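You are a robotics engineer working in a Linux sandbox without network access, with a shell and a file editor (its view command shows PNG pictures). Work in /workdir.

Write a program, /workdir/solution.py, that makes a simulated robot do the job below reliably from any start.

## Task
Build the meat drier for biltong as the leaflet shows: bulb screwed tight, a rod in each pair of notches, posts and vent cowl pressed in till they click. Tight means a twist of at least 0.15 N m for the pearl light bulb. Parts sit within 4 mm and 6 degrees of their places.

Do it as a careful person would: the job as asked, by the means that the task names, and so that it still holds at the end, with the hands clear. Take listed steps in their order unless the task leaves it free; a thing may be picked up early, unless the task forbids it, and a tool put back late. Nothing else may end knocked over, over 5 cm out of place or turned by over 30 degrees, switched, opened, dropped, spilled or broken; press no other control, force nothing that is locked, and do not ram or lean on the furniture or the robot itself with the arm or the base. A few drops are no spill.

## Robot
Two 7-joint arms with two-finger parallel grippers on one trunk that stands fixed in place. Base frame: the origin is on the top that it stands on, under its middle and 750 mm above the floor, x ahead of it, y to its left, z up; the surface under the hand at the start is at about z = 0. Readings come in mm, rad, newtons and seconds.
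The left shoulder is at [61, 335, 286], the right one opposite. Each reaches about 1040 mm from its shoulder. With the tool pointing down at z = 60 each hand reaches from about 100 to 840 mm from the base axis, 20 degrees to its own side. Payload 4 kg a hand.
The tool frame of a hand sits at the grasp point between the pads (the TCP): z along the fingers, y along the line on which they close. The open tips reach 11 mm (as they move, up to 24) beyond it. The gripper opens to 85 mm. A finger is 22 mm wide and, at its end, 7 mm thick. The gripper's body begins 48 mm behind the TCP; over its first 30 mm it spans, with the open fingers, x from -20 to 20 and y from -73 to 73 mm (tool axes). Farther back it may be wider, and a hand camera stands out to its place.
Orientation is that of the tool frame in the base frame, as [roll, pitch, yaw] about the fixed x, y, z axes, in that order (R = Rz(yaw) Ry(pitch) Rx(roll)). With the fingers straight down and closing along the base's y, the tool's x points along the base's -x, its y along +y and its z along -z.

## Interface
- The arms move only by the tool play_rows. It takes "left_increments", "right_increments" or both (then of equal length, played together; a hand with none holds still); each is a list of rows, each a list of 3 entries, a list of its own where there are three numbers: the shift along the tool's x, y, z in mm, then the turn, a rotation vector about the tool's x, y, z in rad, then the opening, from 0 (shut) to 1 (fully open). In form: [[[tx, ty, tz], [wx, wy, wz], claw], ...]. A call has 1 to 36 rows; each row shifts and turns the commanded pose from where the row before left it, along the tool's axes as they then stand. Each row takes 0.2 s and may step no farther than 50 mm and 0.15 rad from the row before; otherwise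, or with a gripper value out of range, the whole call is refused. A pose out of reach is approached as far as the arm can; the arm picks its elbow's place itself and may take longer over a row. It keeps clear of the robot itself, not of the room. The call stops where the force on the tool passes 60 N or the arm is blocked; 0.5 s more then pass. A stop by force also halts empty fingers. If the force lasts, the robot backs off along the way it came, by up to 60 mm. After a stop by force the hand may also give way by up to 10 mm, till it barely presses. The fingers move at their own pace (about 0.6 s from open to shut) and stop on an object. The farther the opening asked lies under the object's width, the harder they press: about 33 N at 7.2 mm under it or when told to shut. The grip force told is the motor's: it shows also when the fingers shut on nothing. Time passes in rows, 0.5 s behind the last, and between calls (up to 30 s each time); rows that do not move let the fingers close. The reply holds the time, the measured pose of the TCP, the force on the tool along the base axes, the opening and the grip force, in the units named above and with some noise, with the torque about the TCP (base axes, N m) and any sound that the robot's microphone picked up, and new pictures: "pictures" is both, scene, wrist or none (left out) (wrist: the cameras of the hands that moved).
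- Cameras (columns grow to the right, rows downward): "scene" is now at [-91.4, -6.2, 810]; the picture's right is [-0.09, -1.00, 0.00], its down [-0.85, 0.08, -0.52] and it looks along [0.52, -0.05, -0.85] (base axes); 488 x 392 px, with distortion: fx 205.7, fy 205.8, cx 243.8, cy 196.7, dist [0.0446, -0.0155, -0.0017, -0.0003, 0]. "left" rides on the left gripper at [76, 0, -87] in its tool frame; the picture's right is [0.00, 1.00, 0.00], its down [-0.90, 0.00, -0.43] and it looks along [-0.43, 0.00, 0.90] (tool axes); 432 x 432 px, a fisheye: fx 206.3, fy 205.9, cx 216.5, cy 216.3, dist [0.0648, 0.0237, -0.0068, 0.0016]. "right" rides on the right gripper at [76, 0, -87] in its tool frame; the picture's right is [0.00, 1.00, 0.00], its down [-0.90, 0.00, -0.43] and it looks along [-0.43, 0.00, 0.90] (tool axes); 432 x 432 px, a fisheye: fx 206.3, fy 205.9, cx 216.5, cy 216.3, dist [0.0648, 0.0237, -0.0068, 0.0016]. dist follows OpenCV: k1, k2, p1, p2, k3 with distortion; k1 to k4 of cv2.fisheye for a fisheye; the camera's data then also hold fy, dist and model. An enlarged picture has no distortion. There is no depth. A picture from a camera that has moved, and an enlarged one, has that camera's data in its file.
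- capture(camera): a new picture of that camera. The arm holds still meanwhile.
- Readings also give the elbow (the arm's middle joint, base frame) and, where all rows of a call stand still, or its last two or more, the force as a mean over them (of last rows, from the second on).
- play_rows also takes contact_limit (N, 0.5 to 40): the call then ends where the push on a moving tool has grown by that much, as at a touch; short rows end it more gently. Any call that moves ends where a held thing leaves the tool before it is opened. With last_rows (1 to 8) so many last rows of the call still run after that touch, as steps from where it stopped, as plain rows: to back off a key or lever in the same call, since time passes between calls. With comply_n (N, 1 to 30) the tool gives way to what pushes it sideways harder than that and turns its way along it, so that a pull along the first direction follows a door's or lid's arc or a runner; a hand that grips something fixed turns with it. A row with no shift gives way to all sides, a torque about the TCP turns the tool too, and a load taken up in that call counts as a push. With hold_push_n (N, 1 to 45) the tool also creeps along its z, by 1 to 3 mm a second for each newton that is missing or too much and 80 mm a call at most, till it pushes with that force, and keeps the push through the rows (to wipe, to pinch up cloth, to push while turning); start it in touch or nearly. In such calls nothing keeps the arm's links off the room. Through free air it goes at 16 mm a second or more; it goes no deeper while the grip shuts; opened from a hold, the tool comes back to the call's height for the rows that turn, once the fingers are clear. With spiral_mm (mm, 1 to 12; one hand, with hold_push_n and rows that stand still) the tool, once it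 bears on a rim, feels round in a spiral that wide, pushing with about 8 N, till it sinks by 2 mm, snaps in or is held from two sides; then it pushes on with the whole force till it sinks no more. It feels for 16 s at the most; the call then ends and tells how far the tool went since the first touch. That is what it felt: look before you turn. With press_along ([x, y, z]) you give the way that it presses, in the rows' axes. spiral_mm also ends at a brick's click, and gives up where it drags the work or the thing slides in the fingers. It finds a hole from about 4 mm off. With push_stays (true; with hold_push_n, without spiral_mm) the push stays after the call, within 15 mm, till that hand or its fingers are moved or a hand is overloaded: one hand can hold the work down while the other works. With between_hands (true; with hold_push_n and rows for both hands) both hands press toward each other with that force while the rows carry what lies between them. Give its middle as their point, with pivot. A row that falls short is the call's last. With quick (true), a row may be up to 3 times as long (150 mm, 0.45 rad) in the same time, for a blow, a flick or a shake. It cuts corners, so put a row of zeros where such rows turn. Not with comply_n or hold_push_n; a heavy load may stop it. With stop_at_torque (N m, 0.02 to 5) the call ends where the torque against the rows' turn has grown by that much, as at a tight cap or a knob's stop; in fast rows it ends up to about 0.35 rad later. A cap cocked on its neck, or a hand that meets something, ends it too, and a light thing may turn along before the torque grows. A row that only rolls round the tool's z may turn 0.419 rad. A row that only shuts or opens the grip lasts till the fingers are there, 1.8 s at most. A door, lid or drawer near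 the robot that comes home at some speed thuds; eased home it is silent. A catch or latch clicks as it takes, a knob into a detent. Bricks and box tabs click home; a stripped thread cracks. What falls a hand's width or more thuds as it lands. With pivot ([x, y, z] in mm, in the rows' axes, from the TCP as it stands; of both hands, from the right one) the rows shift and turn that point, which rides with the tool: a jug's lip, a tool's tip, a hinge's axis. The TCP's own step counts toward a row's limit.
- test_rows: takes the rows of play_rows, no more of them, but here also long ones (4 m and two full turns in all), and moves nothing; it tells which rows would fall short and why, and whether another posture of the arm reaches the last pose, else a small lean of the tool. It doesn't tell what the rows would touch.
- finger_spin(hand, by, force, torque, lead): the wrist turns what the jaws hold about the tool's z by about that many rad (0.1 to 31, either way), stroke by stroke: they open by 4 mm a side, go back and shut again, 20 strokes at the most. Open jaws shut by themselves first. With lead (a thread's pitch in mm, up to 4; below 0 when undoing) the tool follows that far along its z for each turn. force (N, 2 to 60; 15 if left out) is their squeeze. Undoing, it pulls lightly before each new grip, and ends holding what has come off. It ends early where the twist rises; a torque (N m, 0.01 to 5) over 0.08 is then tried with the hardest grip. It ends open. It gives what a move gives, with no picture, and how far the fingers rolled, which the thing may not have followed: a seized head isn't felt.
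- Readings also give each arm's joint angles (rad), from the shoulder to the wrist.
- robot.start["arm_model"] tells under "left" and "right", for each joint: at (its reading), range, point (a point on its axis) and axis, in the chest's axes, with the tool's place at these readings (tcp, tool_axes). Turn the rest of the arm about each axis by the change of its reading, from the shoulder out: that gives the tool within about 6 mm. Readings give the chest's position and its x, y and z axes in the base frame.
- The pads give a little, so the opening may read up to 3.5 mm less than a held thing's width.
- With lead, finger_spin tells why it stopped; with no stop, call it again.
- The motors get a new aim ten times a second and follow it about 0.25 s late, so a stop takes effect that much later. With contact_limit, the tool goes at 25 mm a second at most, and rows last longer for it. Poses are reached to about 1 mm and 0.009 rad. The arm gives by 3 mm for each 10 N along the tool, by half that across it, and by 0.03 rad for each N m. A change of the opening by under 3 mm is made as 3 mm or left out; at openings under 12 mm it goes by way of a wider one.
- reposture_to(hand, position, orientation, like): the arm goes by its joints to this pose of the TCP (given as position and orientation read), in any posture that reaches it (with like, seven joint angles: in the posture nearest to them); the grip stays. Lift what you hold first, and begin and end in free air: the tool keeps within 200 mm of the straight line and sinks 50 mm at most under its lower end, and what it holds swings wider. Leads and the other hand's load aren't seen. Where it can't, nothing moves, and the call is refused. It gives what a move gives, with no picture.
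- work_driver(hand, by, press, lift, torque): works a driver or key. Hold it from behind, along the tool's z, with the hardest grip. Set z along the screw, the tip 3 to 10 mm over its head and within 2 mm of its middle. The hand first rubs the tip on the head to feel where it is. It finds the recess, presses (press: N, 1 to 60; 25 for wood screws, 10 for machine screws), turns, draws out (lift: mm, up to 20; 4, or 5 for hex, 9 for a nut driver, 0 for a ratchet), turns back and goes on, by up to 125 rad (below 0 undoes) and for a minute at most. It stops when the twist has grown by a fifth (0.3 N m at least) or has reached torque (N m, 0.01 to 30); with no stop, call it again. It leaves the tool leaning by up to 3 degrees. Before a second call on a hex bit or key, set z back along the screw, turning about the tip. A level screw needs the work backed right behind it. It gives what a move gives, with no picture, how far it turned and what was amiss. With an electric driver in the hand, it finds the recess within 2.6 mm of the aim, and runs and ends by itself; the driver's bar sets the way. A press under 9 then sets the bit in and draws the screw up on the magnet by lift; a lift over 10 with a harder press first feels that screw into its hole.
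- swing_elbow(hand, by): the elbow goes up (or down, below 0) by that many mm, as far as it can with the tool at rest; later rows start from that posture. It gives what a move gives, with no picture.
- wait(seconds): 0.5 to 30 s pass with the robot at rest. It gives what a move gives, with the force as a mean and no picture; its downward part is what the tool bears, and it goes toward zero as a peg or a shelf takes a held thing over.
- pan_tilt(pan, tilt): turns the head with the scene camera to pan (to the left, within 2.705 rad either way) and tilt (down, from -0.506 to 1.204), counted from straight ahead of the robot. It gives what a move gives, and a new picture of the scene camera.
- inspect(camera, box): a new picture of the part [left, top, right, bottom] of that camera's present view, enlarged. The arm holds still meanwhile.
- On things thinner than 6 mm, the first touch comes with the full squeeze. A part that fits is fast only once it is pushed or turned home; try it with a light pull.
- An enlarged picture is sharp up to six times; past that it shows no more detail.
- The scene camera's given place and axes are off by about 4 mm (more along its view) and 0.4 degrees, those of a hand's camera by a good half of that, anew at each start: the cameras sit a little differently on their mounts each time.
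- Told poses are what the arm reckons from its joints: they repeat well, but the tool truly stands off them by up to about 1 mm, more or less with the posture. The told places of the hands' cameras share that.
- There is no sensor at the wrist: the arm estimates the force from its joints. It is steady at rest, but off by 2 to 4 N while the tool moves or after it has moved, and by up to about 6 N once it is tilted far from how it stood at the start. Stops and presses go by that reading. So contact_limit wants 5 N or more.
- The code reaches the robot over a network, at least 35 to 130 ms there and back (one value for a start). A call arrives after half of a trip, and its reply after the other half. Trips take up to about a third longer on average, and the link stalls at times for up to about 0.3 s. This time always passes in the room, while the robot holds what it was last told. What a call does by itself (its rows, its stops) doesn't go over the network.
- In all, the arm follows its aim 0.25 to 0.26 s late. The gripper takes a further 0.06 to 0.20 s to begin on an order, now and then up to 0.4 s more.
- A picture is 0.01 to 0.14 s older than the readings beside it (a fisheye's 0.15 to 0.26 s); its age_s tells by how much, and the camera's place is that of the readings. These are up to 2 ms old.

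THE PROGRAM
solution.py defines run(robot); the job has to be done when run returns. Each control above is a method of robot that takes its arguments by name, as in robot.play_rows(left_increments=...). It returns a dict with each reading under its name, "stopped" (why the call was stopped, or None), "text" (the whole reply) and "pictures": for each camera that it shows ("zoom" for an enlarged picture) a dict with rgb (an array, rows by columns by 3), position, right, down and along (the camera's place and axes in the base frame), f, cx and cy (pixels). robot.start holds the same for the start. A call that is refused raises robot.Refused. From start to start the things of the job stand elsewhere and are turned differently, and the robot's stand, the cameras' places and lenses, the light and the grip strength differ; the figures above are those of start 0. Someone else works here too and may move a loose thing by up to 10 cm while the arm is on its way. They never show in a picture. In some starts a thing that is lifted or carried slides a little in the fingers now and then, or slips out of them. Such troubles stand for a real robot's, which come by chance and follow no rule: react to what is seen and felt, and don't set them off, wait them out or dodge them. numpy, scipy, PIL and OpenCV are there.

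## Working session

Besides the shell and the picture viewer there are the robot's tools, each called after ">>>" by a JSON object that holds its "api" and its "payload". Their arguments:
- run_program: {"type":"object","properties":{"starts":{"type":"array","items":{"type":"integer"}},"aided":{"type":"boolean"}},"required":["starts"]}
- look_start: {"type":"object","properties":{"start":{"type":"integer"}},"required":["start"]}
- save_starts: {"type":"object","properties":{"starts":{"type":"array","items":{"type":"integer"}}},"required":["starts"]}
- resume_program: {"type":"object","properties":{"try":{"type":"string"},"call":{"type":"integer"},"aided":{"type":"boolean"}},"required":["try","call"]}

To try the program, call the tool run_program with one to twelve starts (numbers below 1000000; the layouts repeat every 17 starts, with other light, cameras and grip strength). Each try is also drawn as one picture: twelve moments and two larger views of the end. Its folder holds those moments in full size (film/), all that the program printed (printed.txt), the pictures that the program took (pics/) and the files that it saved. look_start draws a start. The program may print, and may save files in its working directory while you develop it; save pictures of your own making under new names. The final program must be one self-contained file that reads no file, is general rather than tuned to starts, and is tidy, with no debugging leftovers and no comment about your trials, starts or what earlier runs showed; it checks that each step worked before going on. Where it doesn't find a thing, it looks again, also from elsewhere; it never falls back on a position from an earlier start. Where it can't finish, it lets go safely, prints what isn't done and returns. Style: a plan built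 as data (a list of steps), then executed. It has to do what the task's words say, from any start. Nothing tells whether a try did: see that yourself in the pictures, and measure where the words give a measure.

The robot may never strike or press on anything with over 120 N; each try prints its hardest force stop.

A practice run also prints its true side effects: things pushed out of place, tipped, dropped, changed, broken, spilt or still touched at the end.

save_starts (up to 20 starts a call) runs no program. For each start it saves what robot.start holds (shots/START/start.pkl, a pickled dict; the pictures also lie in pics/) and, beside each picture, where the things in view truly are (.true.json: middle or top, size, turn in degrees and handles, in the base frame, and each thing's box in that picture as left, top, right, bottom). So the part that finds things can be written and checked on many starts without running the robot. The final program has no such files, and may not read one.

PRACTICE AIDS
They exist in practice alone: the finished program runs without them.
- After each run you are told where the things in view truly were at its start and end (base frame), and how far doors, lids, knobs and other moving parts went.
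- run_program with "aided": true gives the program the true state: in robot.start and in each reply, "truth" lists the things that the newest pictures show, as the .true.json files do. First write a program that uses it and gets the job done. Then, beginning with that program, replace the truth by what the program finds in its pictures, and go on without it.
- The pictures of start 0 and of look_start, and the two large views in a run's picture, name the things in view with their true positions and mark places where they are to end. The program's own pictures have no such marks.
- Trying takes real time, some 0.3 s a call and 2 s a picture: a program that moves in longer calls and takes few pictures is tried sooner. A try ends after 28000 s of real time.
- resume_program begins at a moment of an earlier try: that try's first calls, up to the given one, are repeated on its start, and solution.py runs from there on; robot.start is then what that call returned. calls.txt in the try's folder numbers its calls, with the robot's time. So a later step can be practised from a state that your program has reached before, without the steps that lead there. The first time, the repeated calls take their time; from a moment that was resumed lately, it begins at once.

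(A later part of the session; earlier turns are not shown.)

```bash
cd /workdir; cat src/f_seeker.py
```

```text
# ---------------------------------------------------------------- looking for the things

class Seeker(Mover):
    """Takes pictures and finds the things in them."""

    def __init__(self, robot):
        super().__init__(robot)
        self.lenses = {camera: Picture(robot.start['pictures'][camera], np.zeros(6)) for camera in ('scene', 'right')}
        self.hand_camera = inverse(self.arm.pose) @ self.lenses['right'].told

    def take(self, points=None, camera='right'):
        """A new picture, enlarged to the part that holds the points."""
        arm, lens = self.arm, self.lenses[camera]
        self.lenses['right'].told = arm.pose @ self.hand_camera
        pixels = np.array([(0, 0), lens.size]) if points is None else lens.project(points)
        low, high = np.clip([pixels.min(0) - 5, pixels.max(0) + 5], 0, lens.size)
        half = max(*(high - low), 64) / 2
        if half < 150:
            middle = np.clip((low + high) / 2, half, lens.size - half)
            box = np.rint(np.r_[middle - half, middle + half]).astype(int).tolist()
            data = self.robot.inspect(camera=camera, box=box)['pictures']['zoom']
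        else:
            data = self.robot.capture(camera=camera)['pictures'][camera]
        boxes = [(arm.pose @ pose, size) for pose, size in hand_boxes(np.clip(arm.width, 0, 85))]
        joints = arm.pose[:3, 3] - 140 * arm.pose[:3, 2], arm.wrist(arm.pose), arm.reply['right_elbow'], arm.shoulder
        for a, b in zip(joints, joints[1:]):
            boxes.append((moved(turn(swing(Z, b - a + 1e-6)), (a + b) / 2), np.array([45, 45, np.linalg.norm(b - a) / 2])))
        return Picture(data, lens.mount, boxes)

    def close_up(self, points, half):
        """An enlarged picture of that one of some points which is nearest to the hand's camera."""
        eye = apply(self.arm.pose, self.hand_camera[:3, 3])
        return self.take(points[np.linalg.norm(points - eye, axis=1).argmin()] + corners([-half] * 3, [half] * 3))

    def shade(self, pictures, thing):
        """Tells the pictures which other things may hide a thing."""
        solids = [(other.pose, np.array(other.kind.solid)) for other in self.things
                  if other.kind.solid and other is not thing]
        for picture in pictures:
            picture.boxes = picture.arm_boxes + [(pose @ shift(*ends.mean(0)), (ends[1] - ends[0]) / 2)
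                                                 for pose, ends in solids]

    def fit(self, thing, pictures, doubt, pose=None, pivot=None, shape=None):
        self.shade(pictures, thing)
        return locate(shape or thing.kind.shape, thing.pose if pose is None else pose, pictures, doubt, pivot)

    def view(self, target, distance, side=(0, 0, 0), yaw=None, thing=None):
        """Takes the hand's camera to where it sees a point from above, and from as far to one side as can be."""
        relief, arm, options = self.relief(), self.arm, []
        hiding = self.relief(without=thing)
        yaw = arm.split(arm.aim)[0] if yaw is None else yaw
        inward = unit((arm.shoulder - target) * (1, 1, 0))
        for bend, far in itertools.product((0, .25, .5, .9, -.4), (1, .8, 1.25, 1.6)):
            way = unit(Z + side + inward * bend)
            line = target + way * spread(.2, 1, .02)[:, None] * distance * far
            cost = 4 * abs(bend) + 4 * abs(np.log(far)) + 3 * (hiding.gap(line, 5) < 0)
            for turned, share in itertools.product(range(-180, 180, 30), (0, .5, 1)):
                lean = swing(Z, way) * share
                pose = hand_pose((0, 0, 0), yaw + turned, lean)
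                x, y, z = -way @ pose[:3, :3]
                askew = np.hypot(np.degrees(np.arctan2(x, z)) / 10, np.degrees(np.arctan2(y, z)) / 25)
                pose = moved(pose, line[-1] - apply(pose, self.hand_camera[:3, 3]))
                if askew < 2.2:
                    options.append((cost + askew ** 2 / 2 + np.linalg.norm(lean) / 30
                                    + abs(arm.split(pose)[0] - yaw) / 90, pose))
        for _, pose in sorted(options, key=lambda option: option[0]):
            if self.room(relief, pose, arm.opening) == 0 and relief.gap(apply(pose, hand_points(round(arm.opening))), 15) > 20:
                return self.travel(pose)
        raise Trouble('there is no place to look from')

    def views(self, target, radius, count, thing=None, first=90):
        """Pictures of what lies round a point, from some sides."""
        pictures = []
        for azimuth in self.arm.bearing(target) + first + np.arange(count) * 360 / count:
            self.view(target, max(250, 110 + 2 * radius), .36 * turn(Z * azimuth)[:3, 0], thing=thing)
            eye = apply(self.arm.pose, self.hand_camera[:3, 3])
            pictures.append(self.take(apply(moved(turn(swing(Z, eye - target)), target), circle(radius, 0))))
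        return pictures

    def survey(self, attempt=0):
        """Wide and enlarged pictures from along the whole board, with the hand turned anew at each attempt."""
        wide, enlarged = [], []
        yaw = (heading(self.board.pose) + 80) % 180 - 260 + (0, 70, -50)[attempt]
        for x in spread(-340, 340, 170):
            self.view(apply(self.board.pose, X * x), 470, yaw=yaw)
            wide.append(self.take())
            enlarged += [self.take(apply(self.board.pose, oblong(135, 130, 0, x * 1.08, y))) for y in (-100, 120)]
        return wide, enlarged

    def calibrate(self, pictures):
        """Works out how the hand's camera really sits on its mount, from views of the base."""
        mount = self.lenses['right'].mount
        pose = upright((*self.base.pose[:2, 3], BOARD_THICK + BASE_THICK), heading(self.base.pose))

        def arrange(values):
            mount[:] = values[6:]
            return nudged(pose, values[:6])

        self.base.pose = solve(BASE_AND_HOLDER, pictures, arrange, (3, 3, .05, .02, .02, 1, 2, 2, 2, .3, .3, .3), 6)

    def sight_in(self):
        """Corrects the scene camera's pose so that it shows the things where the hand's camera has found them."""
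        self.travel(hand_pose((420, -420, 420), -135))
        things = [thing for thing in self.things if thing.kind in (BOARD_KIND, BASE_KIND, LID_KIND, END_KIND, POST_KIND)]
        marks = [t.kind.shape.marks @ t.pose[:3, :3].T + np.outer((1, 1, 0), t.pose[:3, 3]) for t in things]
        lines, mount = Shape(marks=marks), self.lenses['scene'].mount
        pictures = [self.take(np.vstack(part)[:, 0], 'scene') for part in (marks, marks[1:2], marks[2:3], marks[3:])]
        self.shade(pictures, None)
        seen, _ = locate(lines, np.eye(4), pictures[:1], (4, 4, 6, .4, .4, .4), pictures[0].pose)
        change = inverse(pictures[0].told) @ inverse(seen) @ pictures[0].pose

        def arrange(values):
            mount[:] = np.r_[change[:3, 3], turn_of(change)] + values
            return np.eye(4)

        solve(lines, pictures, arrange, (4, 4, 6, .4, .4, .4), 2.5)

    def candidates(self, thing, pictures, middle, half):
        """Poses that a thing may have in an oblong round a pose, for one way of resting after another."""
        kind = thing.kind
        step = max(3, (kind.token or kind.shape).radius / 22)
        places = apply(middle, lattice(*(spread(-h, h, step) for h in half), [0]))
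        places[:, 2] = Relief([t for t in (self.board, self.base) if t and t is not thing]).height(places)
        yaws = turns(round(np.clip(kind.shape.radius / 2.2, 16, 48)))
        for rest in kind.rests:
            self.shade(pictures, thing)
            attitudes = [rest] if kind.round and rest[2, 2] > .99 else [yaw @ rest for yaw in yaws]
            if not kind.token:
                yield scan(kind.shape, pictures, places, attitudes, 5, 30, max(2.5, step * .6))
                continue
            spots = scan(kind.token, pictures, places, [frame(rest[:3, 3])], 3, 30)
            found = [narrow(kind.token, spot, pictures, (3, 3, 3, 0, 0, 0))[:3, 3] for spot in spots]
            yield [max((frame(place, attitude[:3, :3]) for attitude in attitudes),
                       key=lambda pose: rate(kind.shape, pose, pictures, 2, count=60)[0])
                   for spot, place in zip(spots, found) if abs(place[2] - spot[2, 3]) < 13]

    def detect(self, thing, pictures, middle, half):
        """The poses at which pictures of an oblong round a pose seem to show a thing, the likeliest first."""
        kind, found = thing.kind, []
        tilt = min(10, 300 / kind.shape.radius) if kind.grasps else 0
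        for guesses in self.candidates(thing, pictures, middle, half):
            fits = [self.fit(thing, pictures, (4, 4, 3, tilt, tilt, 4), guess) for guess in guesses]
            found += [(match, pose) for pose, match in fits if match > kind.sure and self.possible(thing, pose)]
            if any(match > kind.sure + .2 for match, _ in found):
                break
        return [levelled(kind, pose) for _, pose in sorted(found, key=lambda f: -f[0])]

    def hovering(self, kind, pose):
        """How far a thing at a pose would be above the board or the table."""
        body = apply(pose, kind.body)
        on_board = np.all(abs(apply(inverse(self.board.pose), body)[:, :2]) < BOARD_HALF, axis=1)
        return (body[:, 2] - BOARD_THICK * on_board).min()

    def possible(self, thing, pose):
        """Whether a thing can be at a pose: not sunk into the board, and not where another one is."""
        middle = apply(pose, thing.kind.shape.middle)
        return self.hovering(thing.kind, pose) > -9 and not any(
            np.linalg.norm(other.middle - middle) < 12 for other in self.things
            if other is not thing and (other.seat is None or other.kind is thing.kind))

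    def confirm(self, thing, unsure=False):
        """Looks at a thing from two sides and refines its pose; returns whether it is there."""
        shape = thing.kind.shape
        self.pictures = self.views(thing.middle, shape.radius + 20, 2, thing)
        tilt = min(6, 200 / shape.radius)
        guesses = [(thing.pose, (3, 3, 3 if unsure else .4))]
        if unsure:
            guesses.append((moved(thing.pose, -Z * self.hovering(thing.kind, thing.pose)), (6, 6, .4)))
        pose, match = max((self.fit(thing, self.pictures, (*doubt, tilt, tilt, tilt), guess)
                           for guess, doubt in guesses), key=lambda fit: fit[1])
        if match < thing.kind.sure or not self.possible(thing, pose):
            return False
        thing.pose = levelled(thing.kind, pose)
        return True

    def seek(self, thing):
        """Finds a thing that is not where it was, first nearby and then all over the board and round it."""
        near = thing.middle * (1, 1, 0) + Z * 50
        for radius, count in ((140, 3), (260, 4), (None, 0), (None, 1)):
            if radius:
                pictures = self.views(near, min(radius + thing.kind.shape.radius / 2, 220), count, thing, 30)
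                found = self.detect(thing, pictures, frame(near), (radius, radius))
            else:
                found = self.detect(thing, sum(self.survey(count), []), self.board.pose, np.add(BOARD_HALF, 170))
            for thing.pose in found[:3]:
                if self.confirm(thing, True):
                    return
        raise Lost(f'the {thing.kind.name} is nowhere to be seen')

    def find_board(self):
        for yaw, y in ((-135, -250), (-45, -400), (-180, 0)):
            self.move(hand_pose((420, y, 400), yaw), rest=1)
            pose, match = board_in([self.take(camera='scene'), self.take()])
            if match > BOARD_KIND.sure:
                self.board = Thing(BOARD_KIND, pose)
                return self.things.append(self.board)
        raise Lost('the board is nowhere to be seen')

    def find(self, kind, pictures, beyond):
        """Adds a thing that lies on the board or up to some way beyond it."""
        thing = Thing(kind, self.board.pose)
        for attempt in range(3):
            pictures = sum(self.survey(attempt), []) if attempt else pictures
            found = self.detect(thing, pictures, self.board.pose, np.add(BOARD_HALF, beyond) + 60 * attempt)
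            if found:
                thing.pose = found[0]
                self.things.append(thing)
                return thing
        raise Lost(f'the {kind.name} is nowhere to be seen')

    def find_all(self):
        """Finds the board and everything on and round it, and calibrates the cameras."""
        self.find_board()
        wide, enlarged = self.survey()
        self.board.pose = self.fit(self.board, wide, (8, 8, 0, 0, 0, 1))[0]
        self.base = self.find(BASE_KIND, wide + enlarged, 0)
        views = enlarged[:]
        for side, yaw in ((.45 * X, -90), (-.45 * X, -240), (.45 * Y, -170), (-.45 * Y, -20)):
            self.view(self.base.middle, 420, side, yaw + self.arm.bearing(self.base.middle) - 30)
            views.append(self.take(apply(self.base.pose, oblong(*np.add(BASE_HALF, 10), 0))))
        self.calibrate(views)
        self.board.pose = self.fit(self.board, wide + enlarged, (3, 3, 0, 0, 0, .5))[0]
        self.find(LEAFLET_KIND, wide, (160, 250))
        for kind, beyond in ((LID_KIND, 60), (GUARD_KIND, 60), (COWL_KIND, 130)):
            self.find(kind, wide + enlarged, beyond)
        bulb, ring = self.find(BULB_KIND, wide + enlarged, 130), Thing(RING_KIND, self.board.pose)
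        under_bulb = [shift(*bulb.pose[:2, 3], BOARD_THICK)] if bulb.pose[2, 2] > .9 else []
        for ring.pose in (under_bulb or self.detect(ring, wide + enlarged, self.board.pose, BOARD_HALF))[:1]:
            self.things.append(ring)
        stocks = []
        for board in (self.board.pose, self.board.pose @ turn(Z * 180)):
            parts = [Thing(kind, board @ pose) for kind, pose in STOCK]
            found = [self.fit(part, enlarged, (2, 2, 0, 1, 1, 1)) for part in parts]
            stocks.append((sum(match for _, match in found), board, parts, found))
        _, self.board.pose, parts, found = max(stocks, key=lambda stock: stock[0])
        for part, (pose, match) in zip(parts, found):
            part.pose = levelled(part.kind, pose) if match > part.kind.sure else part.pose
        self.things += parts
        self.unseen = 0
        for side, yaw in ((.3 * X, -60), (-.3 * X, -240)):
            self.view(self.base.middle, 200, side, yaw + self.arm.bearing(self.base.middle))
            views.append(self.take(apply(self.base.pose, oblong(*np.add(BASE_HALF, 10), 0))))
        self.calibrate(views)
        self.sight_in()
```

```bash
cd /workdir; cat src/g_builder.py src/h_plan.py
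```

```text
# ---------------------------------------------------------------- handling the parts

@dataclass
class Step:
    """One part to build in. Poses are in the base's frame."""
    words: str
    kind: Kind
    seat: np.ndarray            # where the part ends
    entry: float                # how far above its seat it is lined up
    inside: float               # the height above its seat below which it can only be on its way in
    guide: Shape                # what it is lined up by
    fasten: str = None          # the Builder's method that makes it fast
    outside: np.ndarray = None  # for a panel, the side of the frame on which it is raised


class Builder(Seeker):
    """Picks the parts up and builds them in."""

    def way_in(self, kind, hold):
        """How far back from a grasp the finger tips are clear of the part."""
        body = apply(inverse(hold), kind.body)
        return finger_tip(kind.gap) + 12 - body[abs(body[:, 0]) < 25, 2].min()

    def grasp_costs(self, part, pose, holds, relief, lift=0):
        """What it costs to hold a part at a pose, for each of some grasps and each turn that leaves it the same."""
        kind = part.kind
        costs, yaws = np.full((2, len(holds), len(kind.alike)), np.inf)
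        for row, hold in enumerate(holds):
            back = shift(0, 0, -self.way_in(kind, hold))
            for column, same in enumerate(kind.alike):
                tool = pose @ same @ hold
                cost = 0
                for hand, opening in ((tool, kind.gap), (tool, kind.width), (tool @ back, kind.gap),
                                      (moved(tool, Z * lift), kind.width)):
                    cost = cost if cost == np.inf else max(cost, self.room(relief, hand, opening))
                if cost < np.inf:
                    yaws[row, column], lean = self.arm.split(tool)
                    costs[row, column] = cost + lean @ lean / 1600 + 4 * abs(tool[2, 1])
        rank = np.sqrt(np.arange(len(holds)) / len(holds))
        return costs + rank[:, None], np.where(costs < np.inf, yaws, 0)

    def choose(self, taking, setting):
        """The cheapest grasp with the turns at which the part is taken and set, given the costs of both."""
        (first, first_yaws), (last, last_yaws) = taking, setting
        now = self.arm.split(self.arm.aim)[0]
        total = ((first + abs(first_yaws - now) / 900)[:, :, None] + last[:, None]
                 + abs(first_yaws[:, :, None] - last_yaws[:, None]) / 200)
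        return total.min(), *np.unravel_index(total.argmin(), total.shape)

    def pick(self, part, hold):
        kind = part.kind
        back = shift(0, 0, -self.way_in(kind, hold))
        self.travel(part.pose @ hold @ back)
        self.move(opening=kind.gap, rest=2)
        tilt = min(3, 60 / kind.shape.radius)
        pose, match = self.fit(part, [self.take(self.in_view(part))], (2, 2, .3, tilt, tilt, 0 if kind.round and
                                                                       part.pose[2, 2] > .9 else tilt))
        if match < kind.sure * .7:
            raise Trouble(f'the {kind.name} is no longer where it was')
        part.pose, tool = pose, pose @ hold
        self.place_tool(tool @ back, Z * -back[2, 3])
        if self.move(self.arm.aim @ inverse(back), step=6, contact_limit=10):
            self.move(self.arm.aim @ back)
            raise Trouble(f'the fingers met something on their way to the {kind.name}')
        self.move(opening=max(kind.width - 8, 0), rest=1)
        if abs(self.arm.width - kind.width) > min(3.5, kind.width / 2):
            self.move(opening=kind.gap, rest=1)
            self.move(self.arm.aim @ back)
            raise Trouble(f'the fingers did not close on the {kind.name}')
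        off = inverse(self.arm.pose) @ tool
        self.held, self.grip_width, self.source = part, self.arm.width, pose
        self.grip = moved(turn(Y * turn_of(off)[1]), off[:3, 3] * (1, 0, 1)) @ inverse(hold)
        self.first_grip, part.pose = self.grip, self.arm.pose @ self.grip

    def in_view(self, part, margin=8):
        """The corners of a box round a part."""
        return apply(part.pose, corners(part.kind.body.min(0) - margin, part.kind.body.max(0) + margin))

    def place_tool(self, goal, point):
        """Goes to a pose, and makes up for the arm's coarse steps so that a point in the tool frame is right."""
        self.move(goal, step=20, rest=1)
        for _ in range(3):
            miss = apply(goal, point) - apply(self.arm.pose, point)
            if abs(miss[:2]).max() < .55:
                break
            self.move(moved(self.arm.aim, miss * (1, 1, 0)), rest=1)

    def between_pads(self, grip):
        """Whether the held part would touch both pads if it sat in the fingers like that."""
        x, y, z = apply(grip, self.held.kind.body).T
        y = y[(abs(x) < 12) & (z > -15) & (z < 25)]
        return len(y) > 0 and max(abs(y.max() - self.arm.width / 2), abs(y.min() + self.arm.width / 2)) < 2.5

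    def look_at_grip(self, pictures=(), doubt=1):
        """How the held part now sits in the fingers, as the cameras show it."""
        part, tool, shape = self.held, self.arm.pose, self.held.kind.shape
        pictures = [*pictures, self.take(self.in_view(part)), self.take(self.in_view(part, 25), 'scene')]
        if part.kind is PANE_KIND:
            pictures.append(self.close_up(apply(part.pose, part.kind.body), 11))
        pivot, roll = tool @ shift(0, 0, 8), 2 if part.kind is BULB_KIND else .2
        tilt = min(15, 30000 / shape.radius ** 2)
        near = np.array([.7 * doubt, .4, doubt, roll, tilt * doubt / 5, roll])
        pose, match = self.fit(part, pictures, near, pivot=pivot)
        drops = -Z * np.arange(4, 50)[:, None]
        dropped = moved(part.pose, drops[rate(shape, part.pose, pictures, .8, shifts=drops).argmax()])
        for guess, wide, gain in ((dropped, near, .04), (moved(part.pose, -Z * 8), (2, .4, 8, roll, tilt, roll), .08)):
            other, better = self.fit(part, pictures, wide, guess, pivot)
            if better > match + gain and self.between_pads(inverse(tool) @ other):
                pose, match = other, better
        return inverse(tool) @ pose if match > part.kind.sure / 2 else self.grip

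    def take_up(self, grip):
        self.grip, self.held.pose = grip, self.arm.pose @ grip

    def has_slid(self):
        """Looks at the held part; if it has slid in the fingers, takes up how it now sits."""
        grip, body = self.look_at_grip(), self.held.kind.body
        slid = np.linalg.norm(apply(grip, body) - apply(self.grip, body), axis=1).max() > 6
        if slid:
            self.take_up(grip)
        return slid

    def is_over(self, pose):
        return np.linalg.norm(offset(self.held.kind, self.held.pose, pose)[0][:2]) < 8

    def carry(self, goal):
        """Takes the held part to a pose, low and slowly, and looks at it on the way."""
        part, relief = self.held, self.relief()
        for _ in range(8):
            cloud = np.vstack([hand_points(round(part.kind.width)), apply(self.grip, part.kind.body[::3])])
            legs = route(self.arm, relief, self.board.pose, cloud, goal @ inverse(self.grip), True)
            for leg in legs:
                touched = self.move(*leg, step=20, arc=6, rest=1, contact_limit=10)
                if leg is legs[-1] and not touched:
                    return
                if self.has_slid() or touched:
                    break
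            if self.is_over(self.source) and self.grip[2, 3] > self.first_grip[2, 3] + 10:
                break
        raise Trouble(f'the {part.kind.name} has slid in the fingers')

    def bring(self, step, seat):
        """Takes the held part to above its seat. A panel goes up outside the frame, leaning towards it."""
        part, above = self.held, moved(seat, Z * step.entry)
        if self.is_over(seat):
            self.move(moved(self.arm.aim, Z * (above[2, 3] - part.pose[2, 3])), step=15)
        elif step.outside is None:
            self.carry(above)
        else:
            outside = self.base.pose[:3, :3] @ step.outside
            self.carry(moved(seat, 35 * outside + 10 * Z))
            self.has_slid()
            leaning = frame(seat[:3, 3] + 35 * outside, (turn(np.cross(outside, Z) * 5) @ seat)[:3, :3])
            for height in (10, step.entry + 5):
                self.move(moved(leaning, Z * height) @ inverse(self.grip), step=25, rest=1)
            if self.has_slid():
                self.move(moved(leaning, Z * height) @ inverse(self.grip), step=25)
            self.move(above @ inverse(self.grip), step=25, rest=1)

    def locate_base(self, guide, pictures):
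        """Refines the base's pose by a shape in its frame, and with it those of the parts that are built in."""
        pose, match = self.fit(self.base, pictures, (2, 2, .5, 0, 0, .8), shape=guide)
        if match > .3:
            change = pose @ inverse(self.base.pose)
            for thing in self.things:
                if thing is self.base or thing.seat is not None:
                    thing.pose = change @ thing.pose
        return match > .3

    def line_up(self, step, same, doubt):
        """Holds the part right above its seat, as the cameras show both."""
        part = self.held
        heights = apply(step.seat @ same, part.kind.body)[:, 2]
        lowest = part.kind.body[heights < heights.min() + 6]
        pictures = [self.close_up(apply(part.pose, lowest), 16)]
        if step.guide:
            pictures.append(self.take(apply(self.base.pose, step.guide.marks[:, 0])))
            self.locate_base(step.guide, pictures)
        self.take_up(self.look_at_grip(pictures, doubt))
        above = moved(self.base.pose @ step.seat @ same, Z * step.entry)
        self.place_tool(above @ inverse(self.grip), apply(self.grip, lowest.mean(0)))

    def height(self, step):
        """How far the held part is above its seat."""
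        return offset(step.kind, self.held.pose, self.base.pose @ step.seat)[0][2]

    def insert(self, step, same):
        """Lowers the held part into its seat until it touches, and lines it up anew where it touches too soon."""
        for attempt in range(5):
            self.line_up(step, same, 1 + attempt)
            for end, pace, limit in ((step.entry - 25, 3, 7), (15, 8, 15), (-12, 3, 9)):
                way = self.height(step) - max(end, -12)
                if way > 0 and self.move(moved(self.arm.aim, -Z * way), step=pace, contact_limit=limit):
                    break
            if self.height(step) < step.inside:
                if not step.fasten and self.height(step) > 2:
                    self.move(rest=4, hold_push_n=10, press_along=(-self.arm.pose[2, :3]).tolist())
                return
            self.move(moved(self.arm.aim, Z * (step.entry - self.height(step))), step=10, rest=1)
        raise Trouble(f'the {step.kind.name} does not go in')

    def press(self, step):
        self.move(rest=9, hold_push_n=25)
        return 'snap' in self.arm.said or 'click' in self.arm.said

    def screw(self, step):
        part, self.held = self.held, None
        for _ in range(3):
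            self.arm.call('finger_spin', by=20, force=15, torque=.25, lead=3.6)
            if self.arm.reply['stopped'] or 'torque asked for' in self.arm.reply['text']:
                break
        self.held, part.pose = part, self.arm.pose @ self.grip
        return 'torque asked for' in self.arm.reply['text']

    def release(self):
        part, self.held = self.held, None
        self.move(opening=part.kind.gap, rest=1)
        self.move(self.arm.aim @ shift(0, 0, -self.way_in(part.kind, inverse(self.grip))), step=20)

    def set_down(self, goal):
        """Puts the held part down at a pose."""
        if not self.is_over(goal):
            self.carry(moved(goal, Z * 30))
            self.take_up(self.look_at_grip())
        height = offset(self.held.kind, self.held.pose, goal)[0][2]
        goal = nearest_alike(self.held.kind, goal, self.held.pose)
        self.place_tool(moved(goal, Z * height) @ inverse(self.grip), self.grip[:3, 3])
        self.move(moved(self.arm.aim, -Z * (height + 15)), step=4, contact_limit=7)
        self.release()

    def put_aside(self, thing):
        """Moves a thing to a roomy spot on the board; returns whether there is a way to."""
        kind, relief = thing.kind, self.relief(thing)
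        taking = self.grasp_costs(thing, thing.pose, kind.grasps, relief, 25)
        for spot in relief.clearings(self.board.pose, thing.middle)[:3 * bool(taking[0].min() < np.inf)]:
            goals = [upright(spot, yaw) @ shift(*-thing.middle[:2], -apply(thing.pose, kind.body)[:, 2].min())
                     @ thing.pose for yaw in (0, 90, 180, 270)]
            choices = [self.choose(taking, self.grasp_costs(thing, goal, kind.grasps, relief, 15)) for goal in goals]
            (cost, index, first, last), goal = min(zip(choices, goals), key=lambda pair: pair[0][0])
            if cost < np.inf:
                thing.pose = thing.pose @ kind.alike[first]
                self.pick(thing, kind.grasps[index])
                self.set_down(goal @ kind.alike[last])
                return True
        return False

    def make_room(self, part):
        """Moves a part that can't be taken to its seat from where it lies, or else a loose part next to it."""
        loose = [thing for thing in self.things if thing.seat is None and thing is not part
                 and thing.kind in (GUARD_KIND, COWL_KIND, LID_KIND)]
        gaps = {thing: np.linalg.norm(apply(thing.pose, thing.kind.body) - part.middle, axis=1).min() for thing in loose}
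        for thing in [part] + sorted((thing for thing in loose if gaps[thing] < 120), key=gaps.get):
            if thing is not part and not self.confirm(thing):
                self.seek(thing)
            if self.put_aside(thing):
                return
        raise Trouble(f'the hand has no room at the {part.kind.name}')

    def handle(self, step, part, resting):
        """Takes a part from where it is to its seat and makes it fast if the grasp allows; returns whether it is."""
        kind, seat, relief = part.kind, self.base.pose @ step.seat, self.relief(part)
        holds = kind.grasps[:1] if resting else kind.grasps
        setting = self.grasp_costs(part, seat, holds, relief, step.entry)
        cost, index, first, last = self.choose(self.grasp_costs(part, part.pose, holds, relief, 25), setting)
        if cost == np.inf:
            return self.make_room(part)
        part.pose = part.pose @ kind.alike[first]
        self.pick(part, holds[index])
        self.arm.said = ''
        if not resting:
            self.bring(step, seat @ kind.alike[last])
            self.insert(step, kind.alike[last])
        fast = step.fasten and angle(self.arm.pose[:3, 2], -Z) < 4 and getattr(self, step.fasten)(step)
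        self.release()
        return fast

    def standing(self, step, part):
        """How far above its end place a part stands in its seat, by the last pictures; infinite if it isn't in it."""
        if np.linalg.norm(offset(part.kind, part.pose, self.base.pose @ step.seat)[0]) > 40:
            return np.inf
        free = quality(part.kind.shape, part.pose, self.pictures)
        if step.guide:
            self.locate_base(step.guide, self.pictures)
        seat = nearest_alike(part.kind, self.base.pose @ step.seat, part.pose)
        fits = [self.fit(part, self.pictures, (1.5, 1.5, 1, .4, .4, .4), moved(seat, Z * rise))
                for rise in (0, max(offset(part.kind, part.pose, seat)[0][2], 6))]
        pose, match = fits[int(fits[1][1] * .9 > fits[0][1])]
        miss, _ = offset(part.kind, pose, seat)
        if match < .8 * free or np.linalg.norm(miss[:2]) > 3.5:
            return np.inf
        part.pose = pose
        return miss[2]

    def build(self, step):
        """Does one step, over again where it goes wrong, until the part is seen in its seat."""
        part = next(thing for thing in self.things if thing.kind is step.kind and thing.seat is None)
        fast = False
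        for attempt in range(9):
            try:
                if not self.confirm(part, attempt > 0):
                    self.seek(part)
                height = self.standing(step, part)
                if (fast or not step.fasten) and height < 3:
                    part.seat = step.seat
                    return
                fast = False
                fast = self.handle(step, part, step.fasten and height < step.inside)
            except Trouble as trouble:
                print(f'{step.words}: {trouble}')
                self.recover()
        raise Lost(f'the {part.kind.name} could not be built in')

    def recover(self):
        """Sets down what is held and draws the hand back."""
        if self.held:
            with suppress(Trouble):
                return self.set_down(self.source)
        self.move(self.arm.aim @ shift(0, 0, -60), step=10, contact_limit=15)
# ---------------------------------------------------------------- the plan

PLAN = [
    Step('screw in the bulb', BULB_KIND, shift(0, 0, 55.5), 25, 14, BASE, 'screw'),
    Step('set the guard over the bulb', GUARD_KIND, shift(), 84, 8, BASE),
    *(Step(f'press in post {number}', POST_KIND, shift(x, y, -HOLE_DEPTH), HOLE_DEPTH + 6, 11, BASE, 'press')
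      for number, (x, y) in enumerate(HOLES, 1)),
    *(Step(f'slide in end panel {number}', END_KIND, upright(90 * side, 90), 207, 15, FRAME, outside=side)
      for number, side in enumerate((X, -X), 1)),
    *(Step(f'slide in clear pane {number}', PANE_KIND, frame(60 * side), 207, 30, FRAME, outside=side)
      for number, side in enumerate((Y, -Y), 1)),
    *(Step(f'lay rod {number} in its notches', ROD_KIND, shift(0, y) @ tipped(90, PANEL_HEIGHT - NOTCH_DEPTH + 4),
           30, 15, FRAME) for number, y in enumerate(NOTCHES, 1)),
    Step('set the lid on the posts', LID_KIND, shift(0, 0, LID_LEVEL), 15, 6, None),
    Step('press in the vent cowl', COWL_KIND, shift(0, 0, LID_LEVEL + 23), 16, 8, TOP, 'press'),
]


def run(robot):
    builder, steps = Builder(robot), list(PLAN)
    try:
        builder.get_ready()
        builder.find_all()
        while steps:
            builder.build(steps[0])
            print(f'Done: {steps.pop(0).words}')
    except (Trouble, Lost, robot.Refused) as problem:
        print(f'Stopped, because {problem}. Not done: {"; ".join(step.words for step in steps)}')
```

```bash
cd /workdir; sed -n 76,115p src/b_shapes.py; cat hooks.py; cat mk.py ed.py rep.py ev.py lg.sh lk.py t12.py; ls runs | tail -30
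```

```text
        """Points spread evenly along the edges in a picture, their normals there, and the length shown in px."""
        cut = self.lines(apply(inverse(pose), picture.eye))
        cut = cut[picture.shows(apply(pose, cut.mean(1)))]
        run = np.diff(picture.project(apply(pose, cut)), axis=1)[:, 0]
        length = np.linalg.norm(run, axis=1)
        total = length.sum()
        if total < 12:
            return None
        along = (np.arange(count) + .5) * total / count
        index = np.searchsorted(np.cumsum(length), along)
        part = 1 - (np.cumsum(length)[index] - along) / length[index]
        points = cut[index, 0] + (cut[index, 1] - cut[index, 0]) * part[:, None]
        return points, unit(run[index]) @ np.array([[0., 1], [-1, 0]]), total


def hand_boxes(width):
    """The hand at an opening, as boxes (pose, half sizes) in the tool frame."""
    def link(a, b, half_x, half_thick):
        (ya, za), (yb, zb) = a, b
        pose = moved(turn(X * np.degrees(np.arctan2(ya - yb, zb - za))), (0, (ya + yb) / 2, (za + zb) / 2))
        return pose, np.array([half_x, half_thick, np.hypot(ya - yb, za - zb) / 2])

    half, tip = width / 2, finger_tip(width)
    elbow = np.interp(width, (0, 40, 85), (56, 62, 63)), np.interp(width, (0, 40, 85), (-61, -73, -87))
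    boxes = [(shift(0, 0, -63), np.array([20, 30, 15])), (shift(0, 0, -108), np.array([37, 42, 32])),
             (shift(76, 0, -100) @ turn(Y * -25), np.array([18, 20, 14]))]
    for side in (1, -1):
        for a, b, half_x, half_thick in (((half + 3.6, tip), (half + 3.6, tip - 38), 11, 3.6),
                                         ((half + 6, tip - 22), (half + 26, tip - 52), 13, 6),
                                         ((half + 26, tip - 47), elbow, 13, 6),
                                         ((half + 8, tip - 40), (14, -77), 19.5, 6.5)):
            boxes.append(link((side * a[0], a[1]), (side * b[0], b[1]), half_x, half_thick))
    return boxes


def finger_tip(width):
    """How far the finger tips reach beyond the TCP at an opening."""
    return np.sqrt(57.5 ** 2 - (width / 2 - 5.7) ** 2) - 33



# ======== development hooks
import sys as _sys, time as _time, pickle as _pickle, os as _os, traceback as _tb
np.set_printoptions(precision=1, suppress=True, linewidth=200)
_OPT = dict(%OPT%)
_S = dict(calls=0, pics=0, truth={}, t=0, depth=0, t0=_time.time())
_log = None
def _say(*a):
    print(f"{_S['calls']:4d} {_S['t']:6.1f}", ' ' * _S['depth'], *a, file=_log)
_B = upright((484.7, -94.9, 0), 135)
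def _uv(p): return apply(inverse(_B), p)
def _pose(p): return f"{_uv(p[:3,3])} z{np.round(inverse(_B)[:3,:3]@p[:3,2],2).tolist()} h{heading(p)-135:.1f}"
_NAMES = {'bulb':'pearl light bulb','guard':'bulb guard','post':'corner post','end panel':'end panel','pane':'clear side pane','rod':'hanging rod','lid':'drier lid','cowl':'vent cowl','base':'drier base'}
def _err(kind, pose):
    T = _S['truth'].get(_NAMES.get(kind.name))
    if not T: return ''
    c = apply(pose, (kind.body.min(0) + kind.body.max(0)) / 2)
    t = min(T, key=lambda t: np.linalg.norm(c - t['centre']))
    return f"ERR{inverse(_B)[:3,:3]@(c - t['centre'])} tilt{t.get('tilt')}"
class _Robot:
    def __init__(s, r): s.r = r; s.start = r.start; s.Refused = r.Refused
    def __getattr__(s, n):
        def f(**k):
            _fault(k)
            r = getattr(s.r, n)(**k); _S['calls'] += 1; _S['t'] = r.get('t', _S['t'])
            if r.get('truth'):
                T = {}
                for t in r['truth']: T.setdefault(t['name'], []).append(t)
                _S['truth'].update(T)
            if n not in ('capture', 'inspect'):
                text = r['text']; heard = [l for l in text.split('\n') if 'heard' in l or 'rolled' in l or 'strokes' in l or 'short' in l]
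                opts = {a: b for a, b in k.items() if 'increments' not in a and a not in ('hand','position','orientation','like')}
                rows = len(k.get('right_increments', []))
                if _OPT.get('moves', 1) or r['stopped'] or heard:
                    _say('.', n[:4], rows, opts or '', _uv(r['right_position']), 'w%.1f' % r['right_grip_width'], 'F', np.round(r['right_wrist_force']).astype(int).tolist(), 'J', np.round(r['right_joint angles'], 1).tolist(), (r['stopped'] or '').replace('the force on the tool changed by as much as was asked', 'TOUCH')[:90], *heard)
            return r
        return f
def _wrap(cls, name, show=lambda s, r, *a, **k: '', before=None):
    old = getattr(cls, name)
    def new(s, *a, **k):
        if before: _say('>', name, before(s, *a, **k))
        _S['depth'] += 1; t = _time.process_time()
        try: r = old(s, *a, **k)
        finally: _S['depth'] -= 1
        x = show(s, r, *a, **k)
        if x is not None: _say('<', name, x, '(%.0fs)' % (_time.process_time() - t))
        return r
    setattr(cls, name, new)
def _taken(s, r, *a, **k):
    _S['pics'] += 1; r.number = _S['pics']
    if _OPT.get('keep', 1):
        d = dict(r.data); d['rgb'] = cv2.imencode('.jpg', d['rgb'], [cv2.IMWRITE_JPEG_QUALITY, 95])[1]
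        _pickle.dump(dict(data=d, mount=r.mount.copy(), boxes=r.arm_boxes, tool=s.arm.pose, truth=_S['truth'], things=[(t.kind.name, t.pose) for t in s.things]), open(f'k{r.number:03d}.pkl', 'wb'))
_wrap(Seeker, 'take', _taken)
def _fitted(s, r, thing, pictures, doubt, pose=None, pivot=None, shape=None):
    sn = next(n for n, v in globals().items() if v is (shape or thing.kind.shape))
    _pickle.dump(dict(call=_S['calls'], shape=sn, kind=thing.kind.name, guess=thing.pose if pose is None else pose, pose=r[0], q=r[1], doubt=doubt, pivot=pivot, pics=[p.number for p in pictures], mounts=[p.mount.copy() for p in pictures]), open('fits.pkl', 'ab'))
    _S['fits'] = _S.get('fits', 0) + 1
    return f"#{_S['fits']-1} {sn} q{r[1]:.2f} {_pose(r[0])} {_err(thing.kind, r[0])}"
_wrap(Seeker, 'fit', _fitted)
_wrap(Seeker, 'calibrate', lambda s, r, *a: f"{np.round(s.lenses['right'].mount,2).tolist()} {_pose(s.base.pose)}")
_wrap(Seeker, 'sight_in', lambda s, r: f"{np.round(s.lenses['scene'].mount,2).tolist()}")
_wrap(Seeker, 'detect', lambda s, r, t, *a: f"{t.kind.name} {len(r)} " + (f"{_pose(r[0])} {_err(t.kind, r[0])}" if r else ''))
_wrap(Seeker, 'seek', before=lambda s, t: t.kind.name)
_wrap(Builder, 'choose', lambda s, r, *a: str(np.round(r, 1).tolist()))
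def _looked(s, r, pictures=(), doubt=1):
    b = s.held.kind.body; d = np.linalg.norm(apply(r, b) - apply(s.grip, b), axis=1).max()
    _pickle.dump(dict(call=_S['calls'], kind=s.held.kind.name, tool=s.arm.pose, old=s.grip, new=r, width=s.arm.width, fit=_S['fits'] - 1, doubt=doubt, truth=_S['truth'].get(_NAMES[s.held.kind.name])), open('looks.pkl', 'ab'))
    return f"check_grip {'SLID' if d > 6 else ''} grip {r[:3,3]} {turn_of(r @ s.held.kind.grasps[0])} {_err(s.held.kind, s.arm.pose @ r)}"
_wrap(Builder, 'look_at_grip', _looked)
_init = Builder.__init__
def _keep(s, robot): _S['builder'] = s; _init(s, robot)
Builder.__init__ = _keep
_dice = np.random.default_rng(int(_time.time()))
def _fault(k):
    b = _S.get('builder'); rows = k.get('right_increments')
    if not (_OPT.get('faults') and b and b.held and rows and len(rows) > 1 and 'hold_push_n' not in k): return
    if b.held.kind.name not in _OPT.get('on', b.held.kind.name) or b.hovering(b.held.kind, b.held.pose) > 70: return
    if np.linalg.norm(np.sum([r[0] for r in rows], 0)) < 10 or rows[0][0][2] > 1.5 and abs(rows[0][0][0]) < .5: return
    if _dice.random() < _OPT['faults']:
        i = _dice.integers(len(rows) - 1); rows[i][2] = (b.held.kind.width + 1.5) / 85
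        _say('FAULT in row', i, 'of', len(rows))
_wrap(Builder, 'insert', lambda s, r, step, *a: f"height {s.height(step):.1f}", lambda s, *a: '')
_wrap(Builder, 'standing', lambda s, r, *a: None if r == np.inf else f'{r:.1f}')
_wrap(Builder, 'line_up', lambda s, r, a, b, d: 'again' if d > 1 else None)
_wrap(Builder, 'press', lambda s, r, step: f"{r} height {s.height(step):.1f}")
_wrap(Builder, 'screw', lambda s, r, step: f"{r} height {s.height(step):.1f}")
for _n in ('pick', 'bring', 'release', 'recover', 'put_aside'): _wrap(Builder, _n, lambda *a, **k: None, lambda *a, **k: '')
def _state(s):
    return dict(things=[(t.kind.name, t.pose, t.seat) for t in s.things], mounts={c: l.mount for c, l in s.lenses.items()}, hand_camera=s.hand_camera, lenses={c: l.data for c, l in s.lenses.items()}, aim=s.arm.aim, opening=s.arm.opening, start=s.robot.start, calls=_S['calls'])
def _begin(s, step):
    n = [p is step for p in PLAN].index(True)
    _pickle.dump(dict(_state(s), step=n), open(f'state{n:02d}.pkl', 'wb'))
    return f"==================== {n} {step.words} real {_time.time()-_S['t0']:.0f}s"
def _built(s, r, step):
    p = [t for t in s.things if t.seat is step.seat][0]; m, t = offset(p.kind, p.pose, s.base.pose @ step.seat)
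    return f"DONE {step.words} miss {m} tilt {t:.1f}"
_wrap(Builder, 'build', _built, _begin)
_run = run
def run(robot):
    global _log, print, PLAN
    _log = open('log.txt', 'w', buffering=1)
    robot = _Robot(robot)
    import builtins
    def print(*a, file=None):
        builtins.print(*a, file=_log)
        if file is None and not str(a[0]).startswith('Done'): builtins.print(*a)
    try:
        if _OPT.get('resume'):
            st = _pickle.load(open(_OPT['resume'], 'rb')); now = robot.start; robot.start = st['start']; _S['calls'] = st['calls']
            def ready(s):
                kinds = {k.name: k for k in globals().values() if isinstance(k, Kind)}
                s.things = [Thing(kinds[n], p, seat) for n, p, seat in st['things']]
                s.board, s.base = s.things[:2]; s.unseen = 0
                for c in s.lenses: s.lenses[c].mount[:] = st['mounts'][c]
                s.arm.read(robot.wait(seconds=.5)); s.arm.aim = s.arm.pose; s.arm.opening = st['opening']
            Builder.get_ready = ready; Builder.find_all = lambda s: None
            old = Builder.build
            Builder.build = lambda s, step: old(s, step) if [p is step for p in PLAN].index(True) >= st['step'] else None
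        if _OPT.get('until') is not None: PLAN = PLAN[:_OPT['until']]
        _run(robot)
    except Exception:
        print(_tb.format_exc())
    print(f"real {_time.time()-_S['t0']:.0f}s cpu {_time.process_time():.0f}s calls {_S['calls']} pics {_S['pics']}")
import sys,dev
s=dev.build()
if len(sys.argv)>1 and sys.argv[1]=='final': pass
else: s+=open('/workdir/hooks.py').read().replace('%OPT%',','.join(sys.argv[1:]))
open('/workdir/solution.py','w').write(s)
compile(s,'solution.py','exec'); print(len(s.split('\n')),'lines')
def sub(f,a,b):
    f='/workdir/'+(f if '.' in f else [x for x in __import__('glob').glob('src/*.py',root_dir='/workdir') if x[4]==f][0])
    s=open(f).read(); assert s.count(a)==1,(f,s.count(a),a); open(f,'w').write(s.replace(a,b))
def meth(f,name,new):
    """replace def name (method or function) by new text"""
    import re
    f='/workdir/'+[x for x in __import__('glob').glob('src/*.py',root_dir='/workdir') if x[4]==f][0]
    s=open(f).read(); m=re.search(r'^( *)def '+name+r'\(',s,re.M); assert m,name
    ind=m.group(1); e=re.search(r'\n\n+(?= {0,%d}\S)'%len(ind),s[m.end():])
    end=m.end()+e.start() if e else len(s.rstrip('\n'))
    new=new.strip('\n')
    s=s[:m.start()]+new+s[end:] if new else s[:m.start()].rstrip('\n')+s[end:]
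    open(f,'w').write(s)
"""compact report of runs: rep.py 022"""
import sys,glob,re
for d in sorted(glob.glob(f'/workdir/runs/{sys.argv[1]}*'),key=lambda d:int(d.split('start')[1])):
    L=open(d+'/log.txt').read().split('\n'); out=[]; cur=[]; n=-1; worst=0
    def flush():
        if cur: out.append(f"{n}:"+','.join(cur))
    picks=ins=0
    for l in L:
        m=re.search(r'=+ (\d+) ',l)
        if m: flush(); cur=[]; n=int(m.group(1)); picks=0; continue
        if '> pick' in l:
            picks+=1
            if picks>(2 if n==0 else 1): cur.append('repick')
        if 'SLID' in l: cur.append('slid')
        m=re.search(r'check_grip.*ERR\[(.*?)\]',l)
        if m:
            e=[float(x) for x in m.group(1).split()]
            if max(abs(e[0]),abs(e[1]))>2.5 or abs(e[2])>4: cur.append('E'+str([round(x) for x in e]).replace(' ',''))
        if 'thud' in l: cur.append('thud')
        if 'out of reach' in l: cur.append('reach')
        if '> seek' in l: cur.append('seek')
        if '> put_aside' in l: cur.append('aside')
        if '< line_up' in l and 'again' in l: cur.append('again')
        if l and not re.match(r' *\d+ ',l) and not l.startswith(('Done','real')): cur.append('"'+l.split(': ')[-1][:60]+'"' if not l.startswith('Stopped') else l[:60])
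    flush()
    print(d.split('/')[-1],f'done {sum(l.startswith("Done") for l in L)}',' | '.join(out)[:int(sys.argv[2]) if len(sys.argv)>2 else 600])
"""true slides per check: ev.py 026"""
import sys,glob,re,numpy as np
for d in sorted(sum((glob.glob(f'/workdir/runs/{a}*') for a in sys.argv[1:]),[])):
    L=open(d+'/log.txt').read().split('\n'); out=[]; n=0; held=0; k=0; last=None; t0=0
    for l in L:
        m=re.search(r'=+ (\d+) ',l)
        if m: n=int(m.group(1))
        if '> pick' in l: last=None; k=0
        m=re.search(r'check_grip (SLID)? *grip \[(.*?)\] \[(.*?)\] ERR\[(.*?)\] tilt(\w+)',l)
        if m:
            g=np.array(m.group(2).split(),float); e=np.array(m.group(4).split(),float); z=g[2]+e[2]; held+=1
            k+=1
            if m.group(1) or abs(e).max()>4 or (last is not None and abs(z-last)>4): out.append(f"step{n} chk{k} call{l.split()[0]} {'SLID ' if m.group(1) else ''}dz={'?' if last is None else round(z-last)} z={z:.0f} err={np.round(e).astype(int).tolist()} rot={m.group(3).split()[1]}")
            last=z
        if 'left the tool' in l or 'thud' in l: out.append(f'step{n} LOST/thud call{l.split()[0]}')
    print(d.split('/')[-1],held,'checks'); [print('   ',o) for o in out[:9]]
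#!/bin/bash
# lg.sh run [from-pattern] [to-pattern]: the log without plain moves
f=$(ls -d /workdir/runs/$1*|head -1)/log.txt
sed -n "/${2:-build}/,/${3:-NEVER}/p" $f | grep -v "\. play [0-9]*  \[.*\] $" | sed -E 's/ \([0-9]s\)//; s/ +/ /g; s/J \[[^]]*\] //; s/\(right hand\)//; s/; the com.*//; s/ tilt0$//; s/z\[-?0.0, -?0.0, 1.0\]/up/; s/^ ?([0-9]+) [0-9.]+ /\1 /; s/contact_limit/cl/' | cut -c1-150
from show import *
import glob
K={x.name:x for x in m.__dict__.values() if isinstance(x,m.Kind)}
def looks(pat):
    for run in sorted(glob.glob(f'/workdir/runs/{pat}')):
        F=fits(run)
        with open(run+'/looks.pkl','rb') as f:
            while True:
                try: l=pickle.load(f)
                except EOFError: break
                k=K[l['kind']]; l['k']=k; l['pose']=l['tool']@l['old']; l['run']=run; l['f']=dict(F[l['fit']],guess=l['pose'])
                l['mid']=(k.body.min(0)+k.body.max(0))/2
                if not l['truth']: continue
                c=m.apply(l['pose'],l['mid']); t=min(l['truth'],key=lambda t:np.linalg.norm(c-t['centre'])); l['true']=np.array(t['centre']); l['err']=c-l['true']
                yield l
from lk import *
np.set_printoptions(precision=0,suppress=True,linewidth=200)
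for l in looks('028*'):
    if l['kind']!=sys.argv[1] or np.linalg.norm(l['err'][:2])>6: continue
    P=pics(l['run'],l['f']); ds=np.arange(0,50,1.5)
    E=np.array([[m.evidence(l['k'].shape,m.moved(l['pose'],-m.Z*d),[p]) for d in ds] for p in P]); T=E.sum(0); i=T[3:].argmax()+3; j=abs(ds-l['err'][2]).argmin()
    print(l['run'][-7:],l['call'],'true %.0f'%l['err'][2],'H0',E[:,:2].max(1),'best %.0f'%ds[i],E[:,i],'attrue',E[:,max(j-1,0):j+2].max(1))
017_start27
017_start28
017_start29
017_start30
017_start32
017_start33
018_start2
019_start2
020_start2
020_start5
021_start2
021_start5
022_start10
022_start2
022_start4
022_start5
023_start10
024_start10
025_start10
026_start10
026_start2
026_start4
026_start5
027_start0
027_start13
027_start15
027_start7
028_start0
028_start13
028_start15
```

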